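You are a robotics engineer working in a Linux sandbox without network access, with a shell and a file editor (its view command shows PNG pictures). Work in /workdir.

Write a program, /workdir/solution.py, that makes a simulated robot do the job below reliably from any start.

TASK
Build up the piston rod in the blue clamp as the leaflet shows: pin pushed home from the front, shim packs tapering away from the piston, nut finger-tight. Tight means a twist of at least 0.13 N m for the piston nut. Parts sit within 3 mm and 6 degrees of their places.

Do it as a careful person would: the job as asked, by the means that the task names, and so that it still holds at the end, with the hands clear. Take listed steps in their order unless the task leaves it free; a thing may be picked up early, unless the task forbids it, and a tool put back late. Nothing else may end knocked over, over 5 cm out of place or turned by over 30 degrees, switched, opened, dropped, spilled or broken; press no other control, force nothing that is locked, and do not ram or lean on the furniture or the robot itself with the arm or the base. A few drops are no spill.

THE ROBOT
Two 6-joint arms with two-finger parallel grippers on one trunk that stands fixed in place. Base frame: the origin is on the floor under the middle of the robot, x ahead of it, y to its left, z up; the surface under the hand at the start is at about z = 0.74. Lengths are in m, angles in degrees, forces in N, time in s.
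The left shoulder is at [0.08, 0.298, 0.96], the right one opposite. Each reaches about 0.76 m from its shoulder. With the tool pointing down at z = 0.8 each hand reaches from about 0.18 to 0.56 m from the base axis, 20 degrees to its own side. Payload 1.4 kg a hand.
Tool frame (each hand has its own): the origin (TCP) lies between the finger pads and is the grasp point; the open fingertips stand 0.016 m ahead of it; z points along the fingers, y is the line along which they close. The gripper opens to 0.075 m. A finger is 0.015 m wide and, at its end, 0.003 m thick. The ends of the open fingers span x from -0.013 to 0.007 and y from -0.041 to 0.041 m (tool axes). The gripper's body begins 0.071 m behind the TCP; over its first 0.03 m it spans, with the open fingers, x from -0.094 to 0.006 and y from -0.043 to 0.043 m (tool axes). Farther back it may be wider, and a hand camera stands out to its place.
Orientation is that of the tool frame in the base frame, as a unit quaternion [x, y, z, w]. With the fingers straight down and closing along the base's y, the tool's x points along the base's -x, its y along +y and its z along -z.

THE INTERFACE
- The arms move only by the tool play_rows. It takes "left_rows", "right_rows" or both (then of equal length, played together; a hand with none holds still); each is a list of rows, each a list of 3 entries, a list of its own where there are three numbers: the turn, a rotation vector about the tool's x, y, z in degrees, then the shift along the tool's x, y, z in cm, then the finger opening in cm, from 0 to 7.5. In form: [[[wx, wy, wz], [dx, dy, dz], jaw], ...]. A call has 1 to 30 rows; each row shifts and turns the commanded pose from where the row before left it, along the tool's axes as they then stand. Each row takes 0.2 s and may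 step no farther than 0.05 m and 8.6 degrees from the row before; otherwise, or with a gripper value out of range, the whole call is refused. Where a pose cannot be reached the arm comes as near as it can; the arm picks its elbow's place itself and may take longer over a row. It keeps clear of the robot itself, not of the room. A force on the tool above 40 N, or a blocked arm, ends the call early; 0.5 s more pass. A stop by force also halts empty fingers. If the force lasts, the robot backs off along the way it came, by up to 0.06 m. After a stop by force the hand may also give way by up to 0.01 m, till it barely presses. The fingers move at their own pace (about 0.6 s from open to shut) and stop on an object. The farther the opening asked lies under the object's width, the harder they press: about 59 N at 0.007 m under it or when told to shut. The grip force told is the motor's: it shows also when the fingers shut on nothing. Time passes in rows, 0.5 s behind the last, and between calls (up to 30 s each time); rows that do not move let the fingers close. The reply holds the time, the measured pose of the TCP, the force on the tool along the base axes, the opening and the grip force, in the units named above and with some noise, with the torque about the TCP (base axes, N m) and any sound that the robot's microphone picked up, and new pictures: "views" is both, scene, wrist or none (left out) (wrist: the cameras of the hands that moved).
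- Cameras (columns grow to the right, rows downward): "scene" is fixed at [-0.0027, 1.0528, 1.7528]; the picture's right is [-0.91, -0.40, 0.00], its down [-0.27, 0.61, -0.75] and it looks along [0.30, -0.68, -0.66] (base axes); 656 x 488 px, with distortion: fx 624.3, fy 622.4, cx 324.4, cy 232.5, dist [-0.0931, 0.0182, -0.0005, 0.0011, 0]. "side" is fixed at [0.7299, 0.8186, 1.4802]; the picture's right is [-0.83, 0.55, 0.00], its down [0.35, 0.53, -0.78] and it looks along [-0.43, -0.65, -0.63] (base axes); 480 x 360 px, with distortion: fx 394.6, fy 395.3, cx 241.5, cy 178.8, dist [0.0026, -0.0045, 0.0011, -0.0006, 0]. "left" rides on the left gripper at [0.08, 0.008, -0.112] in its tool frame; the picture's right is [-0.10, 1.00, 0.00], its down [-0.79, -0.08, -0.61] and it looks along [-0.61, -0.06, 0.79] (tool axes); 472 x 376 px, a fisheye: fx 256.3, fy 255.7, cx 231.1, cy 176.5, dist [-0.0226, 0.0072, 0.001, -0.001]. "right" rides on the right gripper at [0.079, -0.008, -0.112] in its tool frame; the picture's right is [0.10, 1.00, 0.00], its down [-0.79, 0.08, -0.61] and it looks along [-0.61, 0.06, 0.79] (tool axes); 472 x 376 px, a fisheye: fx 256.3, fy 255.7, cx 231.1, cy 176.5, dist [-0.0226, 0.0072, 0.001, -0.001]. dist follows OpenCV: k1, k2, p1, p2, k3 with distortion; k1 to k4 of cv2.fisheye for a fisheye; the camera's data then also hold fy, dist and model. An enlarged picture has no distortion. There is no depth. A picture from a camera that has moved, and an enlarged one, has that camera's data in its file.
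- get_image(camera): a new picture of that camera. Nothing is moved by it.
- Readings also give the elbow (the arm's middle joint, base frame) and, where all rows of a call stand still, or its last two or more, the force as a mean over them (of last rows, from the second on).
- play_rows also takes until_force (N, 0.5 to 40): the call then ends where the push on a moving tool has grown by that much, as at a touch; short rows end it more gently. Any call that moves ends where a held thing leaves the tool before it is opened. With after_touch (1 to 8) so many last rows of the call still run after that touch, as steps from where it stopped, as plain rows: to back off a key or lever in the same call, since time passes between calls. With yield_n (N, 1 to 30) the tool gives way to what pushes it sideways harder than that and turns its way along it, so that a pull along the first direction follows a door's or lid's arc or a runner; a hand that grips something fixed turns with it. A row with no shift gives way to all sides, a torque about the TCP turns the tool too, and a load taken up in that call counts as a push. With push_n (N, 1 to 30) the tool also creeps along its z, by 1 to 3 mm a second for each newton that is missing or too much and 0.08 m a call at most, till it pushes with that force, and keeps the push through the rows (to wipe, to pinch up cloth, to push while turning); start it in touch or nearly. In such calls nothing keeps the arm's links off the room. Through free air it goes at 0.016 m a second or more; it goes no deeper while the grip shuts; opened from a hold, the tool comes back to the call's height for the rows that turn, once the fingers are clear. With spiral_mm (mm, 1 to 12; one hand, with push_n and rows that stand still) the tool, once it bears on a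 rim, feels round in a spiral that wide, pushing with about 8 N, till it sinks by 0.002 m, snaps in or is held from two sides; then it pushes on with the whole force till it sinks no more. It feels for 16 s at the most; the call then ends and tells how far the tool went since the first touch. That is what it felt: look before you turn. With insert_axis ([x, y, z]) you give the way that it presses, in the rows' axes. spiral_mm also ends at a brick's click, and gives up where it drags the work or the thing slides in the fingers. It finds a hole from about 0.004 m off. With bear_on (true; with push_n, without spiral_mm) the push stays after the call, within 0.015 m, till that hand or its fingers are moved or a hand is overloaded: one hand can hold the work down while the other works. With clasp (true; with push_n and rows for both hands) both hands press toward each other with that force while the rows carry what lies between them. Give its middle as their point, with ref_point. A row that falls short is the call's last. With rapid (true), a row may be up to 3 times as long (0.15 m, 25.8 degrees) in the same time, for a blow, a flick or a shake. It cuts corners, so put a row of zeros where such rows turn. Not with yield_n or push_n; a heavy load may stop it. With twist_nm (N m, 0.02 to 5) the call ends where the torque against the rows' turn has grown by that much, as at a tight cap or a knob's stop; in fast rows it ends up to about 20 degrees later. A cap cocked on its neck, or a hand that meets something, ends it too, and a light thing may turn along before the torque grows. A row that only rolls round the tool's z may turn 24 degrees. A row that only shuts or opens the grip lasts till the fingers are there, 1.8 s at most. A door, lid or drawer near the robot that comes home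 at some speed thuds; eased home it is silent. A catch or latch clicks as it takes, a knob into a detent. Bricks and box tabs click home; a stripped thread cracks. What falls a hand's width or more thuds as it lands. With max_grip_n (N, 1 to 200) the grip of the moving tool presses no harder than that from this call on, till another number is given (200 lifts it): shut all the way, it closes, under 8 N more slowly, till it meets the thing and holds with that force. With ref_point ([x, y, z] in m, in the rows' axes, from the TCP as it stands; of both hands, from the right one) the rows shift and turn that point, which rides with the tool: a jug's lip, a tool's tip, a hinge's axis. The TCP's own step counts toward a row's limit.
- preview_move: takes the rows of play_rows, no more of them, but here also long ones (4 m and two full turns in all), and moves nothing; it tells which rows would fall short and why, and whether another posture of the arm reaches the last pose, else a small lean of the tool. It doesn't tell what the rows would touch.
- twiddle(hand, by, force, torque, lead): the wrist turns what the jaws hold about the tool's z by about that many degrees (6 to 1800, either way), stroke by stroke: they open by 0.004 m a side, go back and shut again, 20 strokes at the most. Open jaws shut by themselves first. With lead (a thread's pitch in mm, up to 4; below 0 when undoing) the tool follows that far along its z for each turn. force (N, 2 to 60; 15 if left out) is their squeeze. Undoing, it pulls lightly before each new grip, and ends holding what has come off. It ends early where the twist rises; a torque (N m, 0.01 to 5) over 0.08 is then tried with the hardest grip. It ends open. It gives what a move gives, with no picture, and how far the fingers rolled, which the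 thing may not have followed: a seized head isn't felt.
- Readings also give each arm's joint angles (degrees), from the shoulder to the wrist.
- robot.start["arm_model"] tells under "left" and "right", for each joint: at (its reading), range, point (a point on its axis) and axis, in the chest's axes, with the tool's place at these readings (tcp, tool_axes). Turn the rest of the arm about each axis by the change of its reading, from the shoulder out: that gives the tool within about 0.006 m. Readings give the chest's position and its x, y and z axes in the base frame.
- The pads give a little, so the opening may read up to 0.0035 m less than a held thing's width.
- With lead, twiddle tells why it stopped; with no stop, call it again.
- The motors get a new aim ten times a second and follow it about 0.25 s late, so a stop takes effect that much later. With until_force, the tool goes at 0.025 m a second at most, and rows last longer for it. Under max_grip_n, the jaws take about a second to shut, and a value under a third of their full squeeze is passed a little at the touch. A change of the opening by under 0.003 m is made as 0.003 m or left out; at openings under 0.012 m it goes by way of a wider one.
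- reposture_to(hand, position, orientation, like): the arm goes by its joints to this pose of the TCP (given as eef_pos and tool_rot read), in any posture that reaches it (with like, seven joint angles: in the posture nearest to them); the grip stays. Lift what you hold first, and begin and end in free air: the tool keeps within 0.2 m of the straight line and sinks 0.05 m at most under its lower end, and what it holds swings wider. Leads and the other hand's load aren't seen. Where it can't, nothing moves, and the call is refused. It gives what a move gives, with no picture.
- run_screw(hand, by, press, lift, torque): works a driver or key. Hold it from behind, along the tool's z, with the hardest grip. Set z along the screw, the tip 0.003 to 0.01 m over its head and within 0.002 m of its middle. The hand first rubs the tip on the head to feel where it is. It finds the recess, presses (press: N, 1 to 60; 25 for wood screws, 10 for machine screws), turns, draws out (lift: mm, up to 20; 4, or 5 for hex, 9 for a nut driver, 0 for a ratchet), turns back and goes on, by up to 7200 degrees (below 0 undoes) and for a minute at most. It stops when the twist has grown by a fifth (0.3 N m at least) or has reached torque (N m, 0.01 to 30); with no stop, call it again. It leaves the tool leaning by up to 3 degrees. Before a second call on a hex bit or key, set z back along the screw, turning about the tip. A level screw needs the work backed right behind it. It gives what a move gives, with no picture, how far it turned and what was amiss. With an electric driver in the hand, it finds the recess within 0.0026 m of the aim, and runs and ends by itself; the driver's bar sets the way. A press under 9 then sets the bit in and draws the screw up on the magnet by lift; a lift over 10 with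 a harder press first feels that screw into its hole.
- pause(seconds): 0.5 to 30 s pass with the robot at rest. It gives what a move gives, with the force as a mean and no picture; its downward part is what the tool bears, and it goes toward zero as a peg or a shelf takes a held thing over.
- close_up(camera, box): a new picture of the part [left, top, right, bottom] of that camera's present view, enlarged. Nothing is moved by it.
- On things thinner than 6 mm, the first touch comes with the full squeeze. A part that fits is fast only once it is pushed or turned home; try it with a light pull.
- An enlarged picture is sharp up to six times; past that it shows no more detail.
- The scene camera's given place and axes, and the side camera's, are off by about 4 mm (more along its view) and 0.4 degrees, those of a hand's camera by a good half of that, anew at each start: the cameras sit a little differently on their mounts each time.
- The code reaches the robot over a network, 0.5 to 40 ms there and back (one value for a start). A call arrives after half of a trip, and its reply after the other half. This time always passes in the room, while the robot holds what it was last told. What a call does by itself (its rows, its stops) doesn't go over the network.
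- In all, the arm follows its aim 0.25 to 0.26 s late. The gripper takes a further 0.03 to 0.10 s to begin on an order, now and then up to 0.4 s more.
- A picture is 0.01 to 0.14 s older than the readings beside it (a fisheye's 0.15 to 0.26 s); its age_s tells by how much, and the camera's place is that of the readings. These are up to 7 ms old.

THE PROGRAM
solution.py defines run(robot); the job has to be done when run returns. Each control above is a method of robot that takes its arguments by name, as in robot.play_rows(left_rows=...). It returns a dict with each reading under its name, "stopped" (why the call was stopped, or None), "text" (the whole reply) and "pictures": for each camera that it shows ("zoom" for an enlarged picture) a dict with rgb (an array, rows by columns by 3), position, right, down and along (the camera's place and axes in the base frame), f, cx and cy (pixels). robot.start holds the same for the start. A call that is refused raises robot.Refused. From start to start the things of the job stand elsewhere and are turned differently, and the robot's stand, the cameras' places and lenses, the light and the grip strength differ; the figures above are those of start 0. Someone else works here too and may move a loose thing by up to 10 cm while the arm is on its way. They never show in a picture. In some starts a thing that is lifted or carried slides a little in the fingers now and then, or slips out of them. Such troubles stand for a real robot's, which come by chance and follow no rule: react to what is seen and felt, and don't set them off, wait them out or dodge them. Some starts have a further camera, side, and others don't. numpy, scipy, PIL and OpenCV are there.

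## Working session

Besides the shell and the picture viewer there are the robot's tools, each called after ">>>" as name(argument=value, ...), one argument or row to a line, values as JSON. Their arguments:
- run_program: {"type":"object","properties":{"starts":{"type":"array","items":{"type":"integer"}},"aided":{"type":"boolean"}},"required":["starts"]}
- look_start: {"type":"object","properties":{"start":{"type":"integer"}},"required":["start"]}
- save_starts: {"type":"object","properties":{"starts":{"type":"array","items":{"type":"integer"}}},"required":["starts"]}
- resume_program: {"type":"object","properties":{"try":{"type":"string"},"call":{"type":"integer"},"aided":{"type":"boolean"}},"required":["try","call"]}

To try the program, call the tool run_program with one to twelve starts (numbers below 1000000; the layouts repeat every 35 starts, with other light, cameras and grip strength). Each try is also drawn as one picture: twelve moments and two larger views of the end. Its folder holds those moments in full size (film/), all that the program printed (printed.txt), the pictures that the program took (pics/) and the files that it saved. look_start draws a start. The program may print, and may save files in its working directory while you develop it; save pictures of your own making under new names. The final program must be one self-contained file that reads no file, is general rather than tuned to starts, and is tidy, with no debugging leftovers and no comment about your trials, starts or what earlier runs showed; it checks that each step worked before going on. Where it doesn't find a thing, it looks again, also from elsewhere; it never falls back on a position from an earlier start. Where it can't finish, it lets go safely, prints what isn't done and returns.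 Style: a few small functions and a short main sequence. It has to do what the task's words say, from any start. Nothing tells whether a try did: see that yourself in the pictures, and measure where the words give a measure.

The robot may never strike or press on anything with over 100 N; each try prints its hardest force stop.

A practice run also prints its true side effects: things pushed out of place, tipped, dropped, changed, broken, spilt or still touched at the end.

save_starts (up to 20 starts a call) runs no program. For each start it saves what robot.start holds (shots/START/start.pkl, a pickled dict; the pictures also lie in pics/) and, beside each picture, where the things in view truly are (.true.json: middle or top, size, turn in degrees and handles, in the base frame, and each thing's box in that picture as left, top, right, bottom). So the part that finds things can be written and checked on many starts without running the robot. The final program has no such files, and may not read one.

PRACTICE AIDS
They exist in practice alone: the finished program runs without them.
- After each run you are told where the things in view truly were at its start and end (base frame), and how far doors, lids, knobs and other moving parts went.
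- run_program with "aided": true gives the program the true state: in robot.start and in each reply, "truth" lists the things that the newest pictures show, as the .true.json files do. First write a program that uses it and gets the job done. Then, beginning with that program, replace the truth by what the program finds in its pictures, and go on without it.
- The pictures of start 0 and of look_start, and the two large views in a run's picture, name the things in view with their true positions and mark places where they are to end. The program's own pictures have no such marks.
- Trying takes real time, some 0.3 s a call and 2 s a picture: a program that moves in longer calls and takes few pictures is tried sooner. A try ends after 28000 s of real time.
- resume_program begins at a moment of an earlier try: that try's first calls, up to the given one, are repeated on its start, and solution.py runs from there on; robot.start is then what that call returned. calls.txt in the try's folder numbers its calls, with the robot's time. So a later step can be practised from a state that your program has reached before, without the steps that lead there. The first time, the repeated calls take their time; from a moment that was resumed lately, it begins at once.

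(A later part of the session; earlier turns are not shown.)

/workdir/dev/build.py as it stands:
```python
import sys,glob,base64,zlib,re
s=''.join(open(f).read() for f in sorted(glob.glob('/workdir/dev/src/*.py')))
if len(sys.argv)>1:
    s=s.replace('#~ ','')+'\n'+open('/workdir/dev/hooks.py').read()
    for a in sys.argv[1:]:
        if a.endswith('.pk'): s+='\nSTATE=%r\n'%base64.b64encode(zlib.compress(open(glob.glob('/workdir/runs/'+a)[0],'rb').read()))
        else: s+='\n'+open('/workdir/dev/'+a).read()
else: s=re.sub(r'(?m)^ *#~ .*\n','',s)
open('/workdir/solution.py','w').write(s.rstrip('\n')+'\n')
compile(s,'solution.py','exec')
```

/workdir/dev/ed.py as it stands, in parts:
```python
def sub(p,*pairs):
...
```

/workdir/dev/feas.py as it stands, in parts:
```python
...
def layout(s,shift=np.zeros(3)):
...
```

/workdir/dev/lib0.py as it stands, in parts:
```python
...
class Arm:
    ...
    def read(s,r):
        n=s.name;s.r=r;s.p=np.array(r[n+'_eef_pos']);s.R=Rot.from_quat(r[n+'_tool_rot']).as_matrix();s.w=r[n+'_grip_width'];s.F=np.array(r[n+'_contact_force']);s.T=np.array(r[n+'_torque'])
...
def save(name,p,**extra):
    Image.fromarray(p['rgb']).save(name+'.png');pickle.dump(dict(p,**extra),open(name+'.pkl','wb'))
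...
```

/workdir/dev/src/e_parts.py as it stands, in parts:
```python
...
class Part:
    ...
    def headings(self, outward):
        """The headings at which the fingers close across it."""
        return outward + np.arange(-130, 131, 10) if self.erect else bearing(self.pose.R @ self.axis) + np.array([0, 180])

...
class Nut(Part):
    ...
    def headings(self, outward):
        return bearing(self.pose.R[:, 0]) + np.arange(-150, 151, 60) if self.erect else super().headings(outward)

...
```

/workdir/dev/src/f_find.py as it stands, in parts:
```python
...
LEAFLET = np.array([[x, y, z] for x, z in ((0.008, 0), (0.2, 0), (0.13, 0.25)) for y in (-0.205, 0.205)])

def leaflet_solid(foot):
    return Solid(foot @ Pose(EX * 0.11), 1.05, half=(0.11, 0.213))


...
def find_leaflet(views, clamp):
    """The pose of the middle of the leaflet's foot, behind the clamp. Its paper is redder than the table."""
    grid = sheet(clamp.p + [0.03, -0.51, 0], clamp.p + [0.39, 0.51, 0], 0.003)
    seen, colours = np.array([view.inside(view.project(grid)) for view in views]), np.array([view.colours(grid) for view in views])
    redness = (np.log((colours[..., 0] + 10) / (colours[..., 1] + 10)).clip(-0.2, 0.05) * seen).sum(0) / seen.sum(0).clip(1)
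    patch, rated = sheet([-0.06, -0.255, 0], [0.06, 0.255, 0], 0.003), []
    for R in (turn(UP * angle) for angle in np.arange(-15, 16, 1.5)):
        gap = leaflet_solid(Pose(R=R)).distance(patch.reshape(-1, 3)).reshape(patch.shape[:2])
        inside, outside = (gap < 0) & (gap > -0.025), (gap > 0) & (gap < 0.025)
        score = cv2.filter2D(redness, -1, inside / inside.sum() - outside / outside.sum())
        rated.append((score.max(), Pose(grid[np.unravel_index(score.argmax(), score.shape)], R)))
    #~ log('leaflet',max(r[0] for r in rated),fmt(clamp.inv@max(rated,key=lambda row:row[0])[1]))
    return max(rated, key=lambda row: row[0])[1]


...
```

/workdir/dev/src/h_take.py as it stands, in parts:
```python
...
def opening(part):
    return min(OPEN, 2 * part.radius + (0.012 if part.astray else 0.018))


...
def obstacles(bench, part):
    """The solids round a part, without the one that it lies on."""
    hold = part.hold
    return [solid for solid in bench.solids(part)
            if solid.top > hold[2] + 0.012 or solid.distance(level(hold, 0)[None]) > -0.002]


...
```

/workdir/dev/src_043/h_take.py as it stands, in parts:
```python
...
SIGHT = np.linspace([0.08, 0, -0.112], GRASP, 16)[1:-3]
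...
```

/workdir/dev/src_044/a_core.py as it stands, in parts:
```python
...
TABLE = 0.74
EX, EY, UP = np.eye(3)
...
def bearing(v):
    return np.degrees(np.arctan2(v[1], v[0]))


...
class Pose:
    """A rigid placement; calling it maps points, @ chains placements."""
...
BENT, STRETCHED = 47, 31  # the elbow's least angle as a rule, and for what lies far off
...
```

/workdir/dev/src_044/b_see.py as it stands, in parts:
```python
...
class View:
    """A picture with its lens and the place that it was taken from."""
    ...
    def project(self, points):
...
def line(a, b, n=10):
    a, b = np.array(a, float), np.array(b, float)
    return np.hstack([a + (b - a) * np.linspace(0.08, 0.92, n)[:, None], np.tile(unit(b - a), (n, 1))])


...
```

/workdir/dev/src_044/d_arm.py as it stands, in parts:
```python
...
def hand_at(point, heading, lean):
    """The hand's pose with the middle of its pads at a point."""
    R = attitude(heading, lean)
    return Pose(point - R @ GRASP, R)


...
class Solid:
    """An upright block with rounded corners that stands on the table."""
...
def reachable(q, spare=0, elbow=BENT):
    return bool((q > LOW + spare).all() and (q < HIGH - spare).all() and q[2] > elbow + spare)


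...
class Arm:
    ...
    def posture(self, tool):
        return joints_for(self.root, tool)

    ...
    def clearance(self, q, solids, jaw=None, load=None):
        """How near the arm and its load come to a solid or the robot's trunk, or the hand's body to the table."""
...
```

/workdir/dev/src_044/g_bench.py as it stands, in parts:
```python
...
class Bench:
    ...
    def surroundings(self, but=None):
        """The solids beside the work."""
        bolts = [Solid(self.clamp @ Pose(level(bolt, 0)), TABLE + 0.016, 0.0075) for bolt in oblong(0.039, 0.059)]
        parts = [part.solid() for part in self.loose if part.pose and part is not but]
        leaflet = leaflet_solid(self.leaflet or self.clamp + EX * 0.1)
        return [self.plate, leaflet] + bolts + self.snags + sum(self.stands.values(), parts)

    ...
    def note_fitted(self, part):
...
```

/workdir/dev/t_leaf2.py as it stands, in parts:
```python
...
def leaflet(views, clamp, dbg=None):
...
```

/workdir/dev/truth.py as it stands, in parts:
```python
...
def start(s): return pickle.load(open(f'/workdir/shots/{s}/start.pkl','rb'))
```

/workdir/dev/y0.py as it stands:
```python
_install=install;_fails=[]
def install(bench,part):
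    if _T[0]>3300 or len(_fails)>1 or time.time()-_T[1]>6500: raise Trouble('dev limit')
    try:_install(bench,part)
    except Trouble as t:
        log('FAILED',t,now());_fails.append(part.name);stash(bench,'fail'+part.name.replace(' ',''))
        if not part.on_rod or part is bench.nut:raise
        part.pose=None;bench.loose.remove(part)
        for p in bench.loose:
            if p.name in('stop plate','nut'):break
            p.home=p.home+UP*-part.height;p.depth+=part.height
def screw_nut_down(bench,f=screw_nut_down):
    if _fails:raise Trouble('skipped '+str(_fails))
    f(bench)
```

```bash
cd /workdir/dev; cat > t_14.py <<'E'
from feas import *
import sys
for sh in ([-.008,0,0],[0,0,0],[-.015,0,0],[-.008,.008,0],[-.008,-.008,0]):
  b=layout(14,np.array(sh))
  for p in list(b.loose):
    if p.name=='spring':break
    b.note_fitted(p)
  arm=b.arms[0];hold=p.hold;sol=obstacles(b,p);print(sh,hold)
  for lean in (45,49,52,55,57):
    rows=[]
    for h in p.headings(bearing(hold-arm.root)):
        t=hand_at(hold,h,lean);q=arm.posture(t)
        if reachable(q,2.5,STRETCHED):
            c=[min(arm.clearance(arm.posture(t+UP*u),[s],opening(p),SIGHT) for u in (0,.04)) for s in sol];k=int(np.argmin(c))
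            rows.append('h%d q3 %d c %.1f (%s %.3f)'%(h,q[2],c[k]*1e3,sol[k].pose.p[:2].round(2),sol[k].top))
    print('  ',lean,rows)
E
python3 t_14.py
```

```text
[-0.008, 0, 0] [0.739  0.213  0.7595]
   45 []
   49 ['h-17 q3 34 c -2.5 ([ 0.8  -0.04] 1.050)', 'h-7 q3 37 c -2.6 ([ 0.8  -0.04] 1.050)', 'h2 q3 34 c -11.4 ([ 0.8  -0.04] 1.050)']
   52 ['h-27 q3 37 c -5.2 ([0.59 0.26] 0.766)', 'h-17 q3 44 c -6.2 ([0.59 0.26] 0.766)', 'h-7 q3 46 c -5.1 ([0.59 0.26] 0.766)', 'h2 q3 44 c -5.8 ([ 0.8  -0.04] 1.050)', 'h12 q3 37 c -18.1 ([ 0.8  -0.04] 1.050)']
   55 ['h-27 q3 45 c -5.3 ([0.59 0.26] 0.766)', 'h-17 q3 51 c -8.2 ([0.59 0.26] 0.766)', 'h-7 q3 53 c -6.6 ([0.59 0.26] 0.766)', 'h2 q3 51 c -1.0 ([ 0.8  -0.04] 1.050)', 'h12 q3 45 c -12.0 ([ 0.8  -0.04] 1.050)']
   57 ['h-37 q3 38 c -5.3 ([0.59 0.31] 0.751)', 'h-27 q3 50 c -8.0 ([0.59 0.26] 0.766)', 'h-17 q3 55 c -8.2 ([0.59 0.26] 0.766)', 'h-7 q3 56 c -6.6 ([0.59 0.26] 0.766)', 'h2 q3 55 c -5.3 ([0.59 0.31] 0.751)', 'h12 q3 50 c -9.7 ([ 0.8  -0.04] 1.050)', 'h22 q3 38 c -17.9 ([ 0.8  -0.04] 1.050)']
[0, 0, 0] [0.747  0.213  0.7595]
   45 []
   49 []
   52 ['h-17 q3 36 c -6.4 ([0.6  0.26] 0.766)', 'h-7 q3 39 c -4.9 ([0.6  0.26] 0.766)', 'h2 q3 36 c -5.9 ([ 0.81 -0.04] 1.050)']
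   55 ['h-27 q3 38 c -5.5 ([0.6  0.26] 0.766)', 'h-17 q3 45 c -8.0 ([0.6  0.26] 0.766)', 'h-7 q3 47 c -6.4 ([0.6  0.26] 0.766)', 'h2 q3 45 c -1.0 ([ 0.81 -0.04] 1.050)', 'h12 q3 38 c -12.1 ([ 0.81 -0.04] 1.050)']
   57 ['h-27 q3 43 c -8.0 ([0.6  0.26] 0.766)', 'h-17 q3 50 c -8.0 ([0.6  0.26] 0.766)', 'h-7 q3 51 c -6.3 ([0.6  0.26] 0.766)', 'h2 q3 50 c -5.3 ([0.6  0.31] 0.751)', 'h12 q3 43 c -9.8 ([ 0.81 -0.04] 1.050)']
[-0.015, 0, 0] [0.732  0.213  0.7595]
   45 []
   49 ['h-27 q3 34 c -1.0 ([ 0.8  -0.04] 1.050)', 'h-17 q3 41 c -2.5 ([ 0.8  -0.04] 1.050)', 'h-7 q3 43 c -2.6 ([ 0.8  -0.04] 1.050)', 'h2 q3 41 c -11.3 ([ 0.8  -0.04] 1.050)', 'h12 q3 34 c -24.0 ([ 0.8  -0.04] 1.050)']
   52 ['h-27 q3 44 c -5.0 ([0.59 0.26] 0.766)', 'h-17 q3 49 c -6.0 ([0.59 0.26] 0.766)', 'h-7 q3 51 c -5.3 ([0.59 0.26] 0.766)', 'h2 q3 49 c -5.7 ([ 0.8  -0.04] 1.050)', 'h12 q3 44 c -18.0 ([ 0.8  -0.04] 1.050)']
   55 ['h-37 q3 40 c 0.1 ([0.59 0.31] 0.751)', 'h-27 q3 50 c -5.1 ([0.59 0.26] 0.766)', 'h-17 q3 56 c -8.4 ([0.59 0.26] 0.766)', 'h-7 q3 57 c -6.8 ([0.59 0.26] 0.766)', 'h2 q3 56 c -1.0 ([ 0.8  -0.04] 1.050)', 'h12 q3 50 c -11.9 ([ 0.8  -0.04] 1.050)', 'h22 q3 40 c -21.8 ([ 0.8  -0.04] 1.050)']
   57 ['h-37 q3 45 c -5.3 ([0.59 0.31] 0.751)', 'h-27 q3 54 c -8.0 ([0.59 0.26] 0.766)', 'h-17 q3 59 c -8.4 ([0.59 0.26] 0.766)', 'h-7 q3 60 c -6.8 ([0.59 0.26] 0.766)', 'h2 q3 59 c -5.3 ([0.59 0.31] 0.751)', 'h12 q3 54 c -9.6 ([ 0.8  -0.04] 1.050)', 'h22 q3 45 c -17.9 ([ 0.8  -0.04] 1.050)']
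[-0.008, 0.008, 0] [0.739  0.221  0.7595]
   45 []
   49 ['h-16 q3 35 c -2.5 ([ 0.8  -0.03] 1.050)', 'h-6 q3 38 c -2.5 ([ 0.8  -0.03] 1.050)', 'h3 q3 35 c -12.3 ([ 0.8  -0.03] 1.050)']
   52 ['h-26 q3 38 c -6.7 ([0.59 0.27] 0.766)', 'h-16 q3 45 c -6.7 ([0.59 0.27] 0.766)', 'h-6 q3 47 c -3.4 ([0.59 0.27] 0.766)', 'h3 q3 45 c -6.7 ([ 0.8  -0.03] 1.050)', 'h13 q3 38 c -18.9 ([ 0.8  -0.03] 1.050)']
   55 ['h-36 q3 34 c 0.1 ([0.59 0.32] 0.751)', 'h-26 q3 46 c -7.0 ([0.59 0.27] 0.766)', 'h-16 q3 52 c -7.9 ([0.59 0.27] 0.766)', 'h-6 q3 53 c -4.8 ([0.59 0.27] 0.766)', 'h3 q3 52 c -1.0 ([ 0.8  -0.03] 1.050)', 'h13 q3 46 c -12.7 ([ 0.8  -0.03] 1.050)', 'h23 q3 34 c -22.4 ([ 0.8  -0.03] 1.050)']
   57 ['h-36 q3 39 c -5.3 ([0.59 0.32] 0.751)', 'h-26 q3 50 c -8.0 ([0.59 0.27] 0.766)', 'h-16 q3 55 c -8.0 ([0.59 0.27] 0.766)', 'h-6 q3 57 c -5.3 ([0.59 0.32] 0.751)', 'h3 q3 55 c -5.3 ([0.59 0.32] 0.751)', 'h13 q3 50 c -10.3 ([ 0.8  -0.03] 1.050)', 'h23 q3 39 c -18.4 ([ 0.8  -0.03] 1.050)']
[-0.008, -0.008, 0] [0.739  0.205  0.7595]
   45 []
   49 ['h-7 q3 36 c -2.6 ([ 0.8  -0.05] 1.050)']
   52 ['h-27 q3 36 c -3.5 ([0.59 0.25] 0.766)', 'h-17 q3 43 c -6.7 ([0.59 0.25] 0.766)', 'h-7 q3 45 c -6.7 ([0.59 0.25] 0.766)', 'h2 q3 43 c -5.0 ([ 0.8  -0.05] 1.050)', 'h12 q3 36 c -17.3 ([ 0.8  -0.05] 1.050)']
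   55 ['h-27 q3 44 c -3.6 ([0.59 0.25] 0.766)', 'h-17 q3 50 c -8.9 ([0.59 0.25] 0.766)', 'h-7 q3 52 c -8.4 ([0.59 0.25] 0.766)', 'h2 q3 50 c -1.0 ([ 0.8  -0.05] 1.050)', 'h12 q3 44 c -11.2 ([ 0.8  -0.05] 1.050)']
   57 ['h-37 q3 37 c -5.3 ([0.59 0.3 ] 0.751)', 'h-27 q3 49 c -7.9 ([0.59 0.25] 0.766)', 'h-17 q3 54 c -10.0 ([0.59 0.25] 0.766)', 'h-7 q3 56 c -8.4 ([0.59 0.25] 0.766)', 'h2 q3 54 c -5.3 ([0.59 0.3 ] 0.751)', 'h12 q3 49 c -9.1 ([ 0.8  -0.05] 1.050)', 'h22 q3 37 c -17.4 ([ 0.8  -0.05] 1.050)']
```

```bash
cd /workdir/dev; cat > t_leaf3.py <<'E'
from feas import *
ims=[]
for s in (14,2,23):
    st=start(s);b=layout(s)
    for cam in ('scene','side'):
        if cam not in st['pictures']:continue
        v=View(st['pictures'][cam]);im=v.rgb.copy();P=v.project(b.leaflet(LEAFLET))
        for i,j in((0,1),(0,4),(1,5),(4,5),(2,4),(3,5),(0,2),(1,3)):cv2.line(im,tuple(P[i].astype(int)),tuple(P[j].astype(int)),(255,0,0),1)
        c=P.mean(0).astype(int);x0=max(c[0]-150,0);y0=max(c[1]-130,0);im=im[y0:y0+260,x0:x0+300]
        ims.append(cv2.resize(im,(420,364)))
while len(ims)%3:ims.append(ims[0]*0)
Image.fromarray(np.vstack([np.hstack(ims[k:k+3]) for k in range(0,len(ims),3)])).save('/workdir/tmp/a.jpg',quality=80)
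E
python3 t_leaf3.py; cat leaflets.json | cut -c1-600
```

```text
{"2": [0.22, 0.121, 0.9], "20": [0.207, -0.006, -3.1], "19": [0.215, 0.05, -4.7], "18": [0.205, 0.073, -4.9], "17": [0.21, -0.082, -7.8], "16": [0.195, 0.003, -0.1], "15": [0.225, 0.065, -0.2], "14": [0.182, -0.089, 3.8], "13": [0.225, 0.026, 2.0], "12": [0.188, 0.012, 3.1], "11": [0.213, 0.058, 0.2], "10": [0.169, 0.122, -5.2], "5": [0.213, -0.048, 1.5], "9": [0.225, -0.088, 2.9], "8": [0.204, 0.029, 0.6], "7": [0.231, -0.051, -0.1], "6": [0.208, 0.013, -4.2], "4": [0.225, 0.038, 3.4], "3": [0.198, 0.041, 5.0], "1": [0.196, 0.076, -10.3], "0": [0.196, -0.072, -8.2], "34": [0.219, -0.001, -7.0
```

View /workdir/tmp/a.jpg

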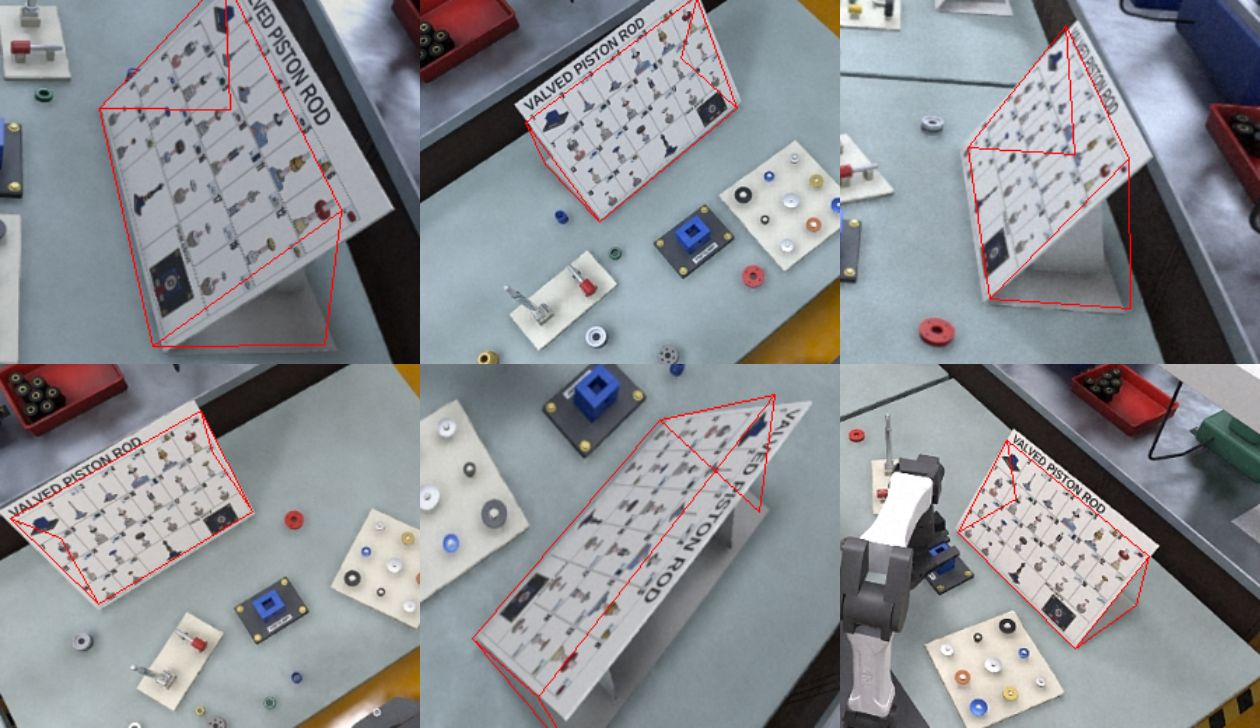

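```bash
cd /workdir/dev; cat > /tmp/e1.py <<'E'
from ed import sub
sub('f_find.py',('''def leaflet_solid(foot):
    return Solid(foot @ Pose(EX * 0.11), 1.05, half=(0.11, 0.213))
''','''def leaflet_solids(foot):
    """The leaflet, which leans back, in steps from its foot up."""
    return [Solid(foot @ Pose(EX * (0.11 + back / 2)), TABLE + top, half=(0.11 - back / 2, 0.213))
            for back, top in ((0, 0.05), (0.025, 0.11), (0.055, 0.31))]
'''),("gap = leaflet_solid(Pose(R=R)).distance","gap = leaflet_solids(Pose(R=R))[0].distance"))
sub('g_bench.py',("""        leaflet = leaflet_solid(self.leaflet or self.clamp + EX * 0.1)
        return [self.plate, leaflet] + bolts +""","""        leaflet = leaflet_solids(self.leaflet or self.clamp + EX * 0.1)
        return [self.plate] + leaflet + bolts +"""))
E
python3 - < /tmp/e1.py; python3 t_14.py | cut -c1-330 | head -12;  python3 feas.py 2 14 16
```

```text
[-0.008, 0, 0] [0.739  0.213  0.7595]
   45 []
   49 ['h-17 q3 34 c -2.5 ([ 0.83 -0.04] 1.050)', 'h-7 q3 37 c -2.6 ([ 0.83 -0.04] 1.050)', 'h2 q3 34 c -1.3 ([ 0.83 -0.04] 1.050)']
   52 ['h-27 q3 37 c -5.2 ([0.59 0.26] 0.766)', 'h-17 q3 44 c -6.2 ([0.59 0.26] 0.766)', 'h-7 q3 46 c -5.1 ([0.59 0.26] 0.766)', 'h2 q3 44 c -1.2 ([ 0.83 -0.04] 1.050)', 'h12 q3 37 c -6.3 ([ 0.82 -0.04] 0.850)']
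   55 ['h-27 q3 45 c -5.3 ([0.59 0.26] 0.766)', 'h-17 q3 51 c -8.2 ([0.59 0.26] 0.766)', 'h-7 q3 53 c -6.6 ([0.59 0.26] 0.766)', 'h2 q3 51 c -1.0 ([ 0.83 -0.04] 1.050)', 'h12 q3 45 c -5.9 ([ 0.82 -0.04] 0.850)']
   57 ['h-37 q3 38 c -5.3 ([0.59 0.31] 0.751)', 'h-27 q3 50 c -8.0 ([0.59 0.26] 0.766)', 'h-17 q3 55 c -8.2 ([0.59 0.26] 0.766)', 'h-7 q3 56 c -6.6 ([0.59 0.26] 0.766)', 'h2 q3 55 c -5.3 ([0.59 0.31] 0.751)', 'h12 q3 50 c -6.3 ([ 0.82 -0.04] 0.850)', 'h22 q3 38 c -10.8 ([ 0.82 -0.04] 0.850)']
[0, 0, 0] [0.747  0.213  0.7595]
   45 []
   49 []
   52 ['h-17 q3 36 c -6.4 ([0.6  0.26] 0.766)', 'h-7 q3 39 c -4.9 ([0.6  0.26] 0.766)', 'h2 q3 36 c -1.1 ([ 0.84 -0.04] 1.050)']
   55 ['h-27 q3 38 c -5.5 ([0.6  0.26] 0.766)', 'h-17 q3 45 c -8.0 ([0.6  0.26] 0.766)', 'h-7 q3 47 c -6.4 ([0.6  0.26] 0.766)', 'h2 q3 45 c -1.0 ([ 0.84 -0.04] 1.050)', 'h12 q3 38 c -6.0 ([ 0.82 -0.04] 0.850)']
   57 ['h-27 q3 43 c -8.0 ([0.6  0.26] 0.766)', 'h-17 q3 50 c -8.0 ([0.6  0.26] 0.766)', 'h-7 q3 51 c -6.3 ([0.6  0.26] 0.766)', 'h2 q3 50 c -5.3 ([0.6  0.31] 0.751)', 'h12 q3 43 c -6.3 ([ 0.82 -0.04] 0.850)']
2 [0.518 0.133] l57 l38 l l [end cover r49>49]l l50 l l l l r56 l r56 l l l r56 l t 11
14 [0.512 0.043] l57 l38 l l l l l l [spring l52>49]l l r r l l l l r l t 8
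16 [0.515 0.088] l57 l38 r50 [bump rubber l49>49]l l l l l l [drag spring collar l54 roll -87 way [-80.   0.]][ l45>45]l r50 r50 r50 l r50 l r50 r50 t 18
```

```bash
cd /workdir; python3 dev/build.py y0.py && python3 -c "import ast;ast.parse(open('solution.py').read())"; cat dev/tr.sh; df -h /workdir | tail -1
```

```text
for d in /workdir/runs/$1_start*; do echo "## ${d##*/} $(grep -E '^END' $d/log.txt)"; awk '/^==/{p=$0; sub(/ #.*/,"",p)} /^(TROUBLE|FAILED|CRASH)|^  !#/{l=$0; sub(/ real=.*/,"",l); sub(/play_rows /,"",l); if (l !~ /left the tool|torque grew|hardest press|out of reach, app/) print "  " p ": " substr(l,1,110)}' $d/log.txt | head -14; done
/dev/vda        252G   12G   70G  15% /
```

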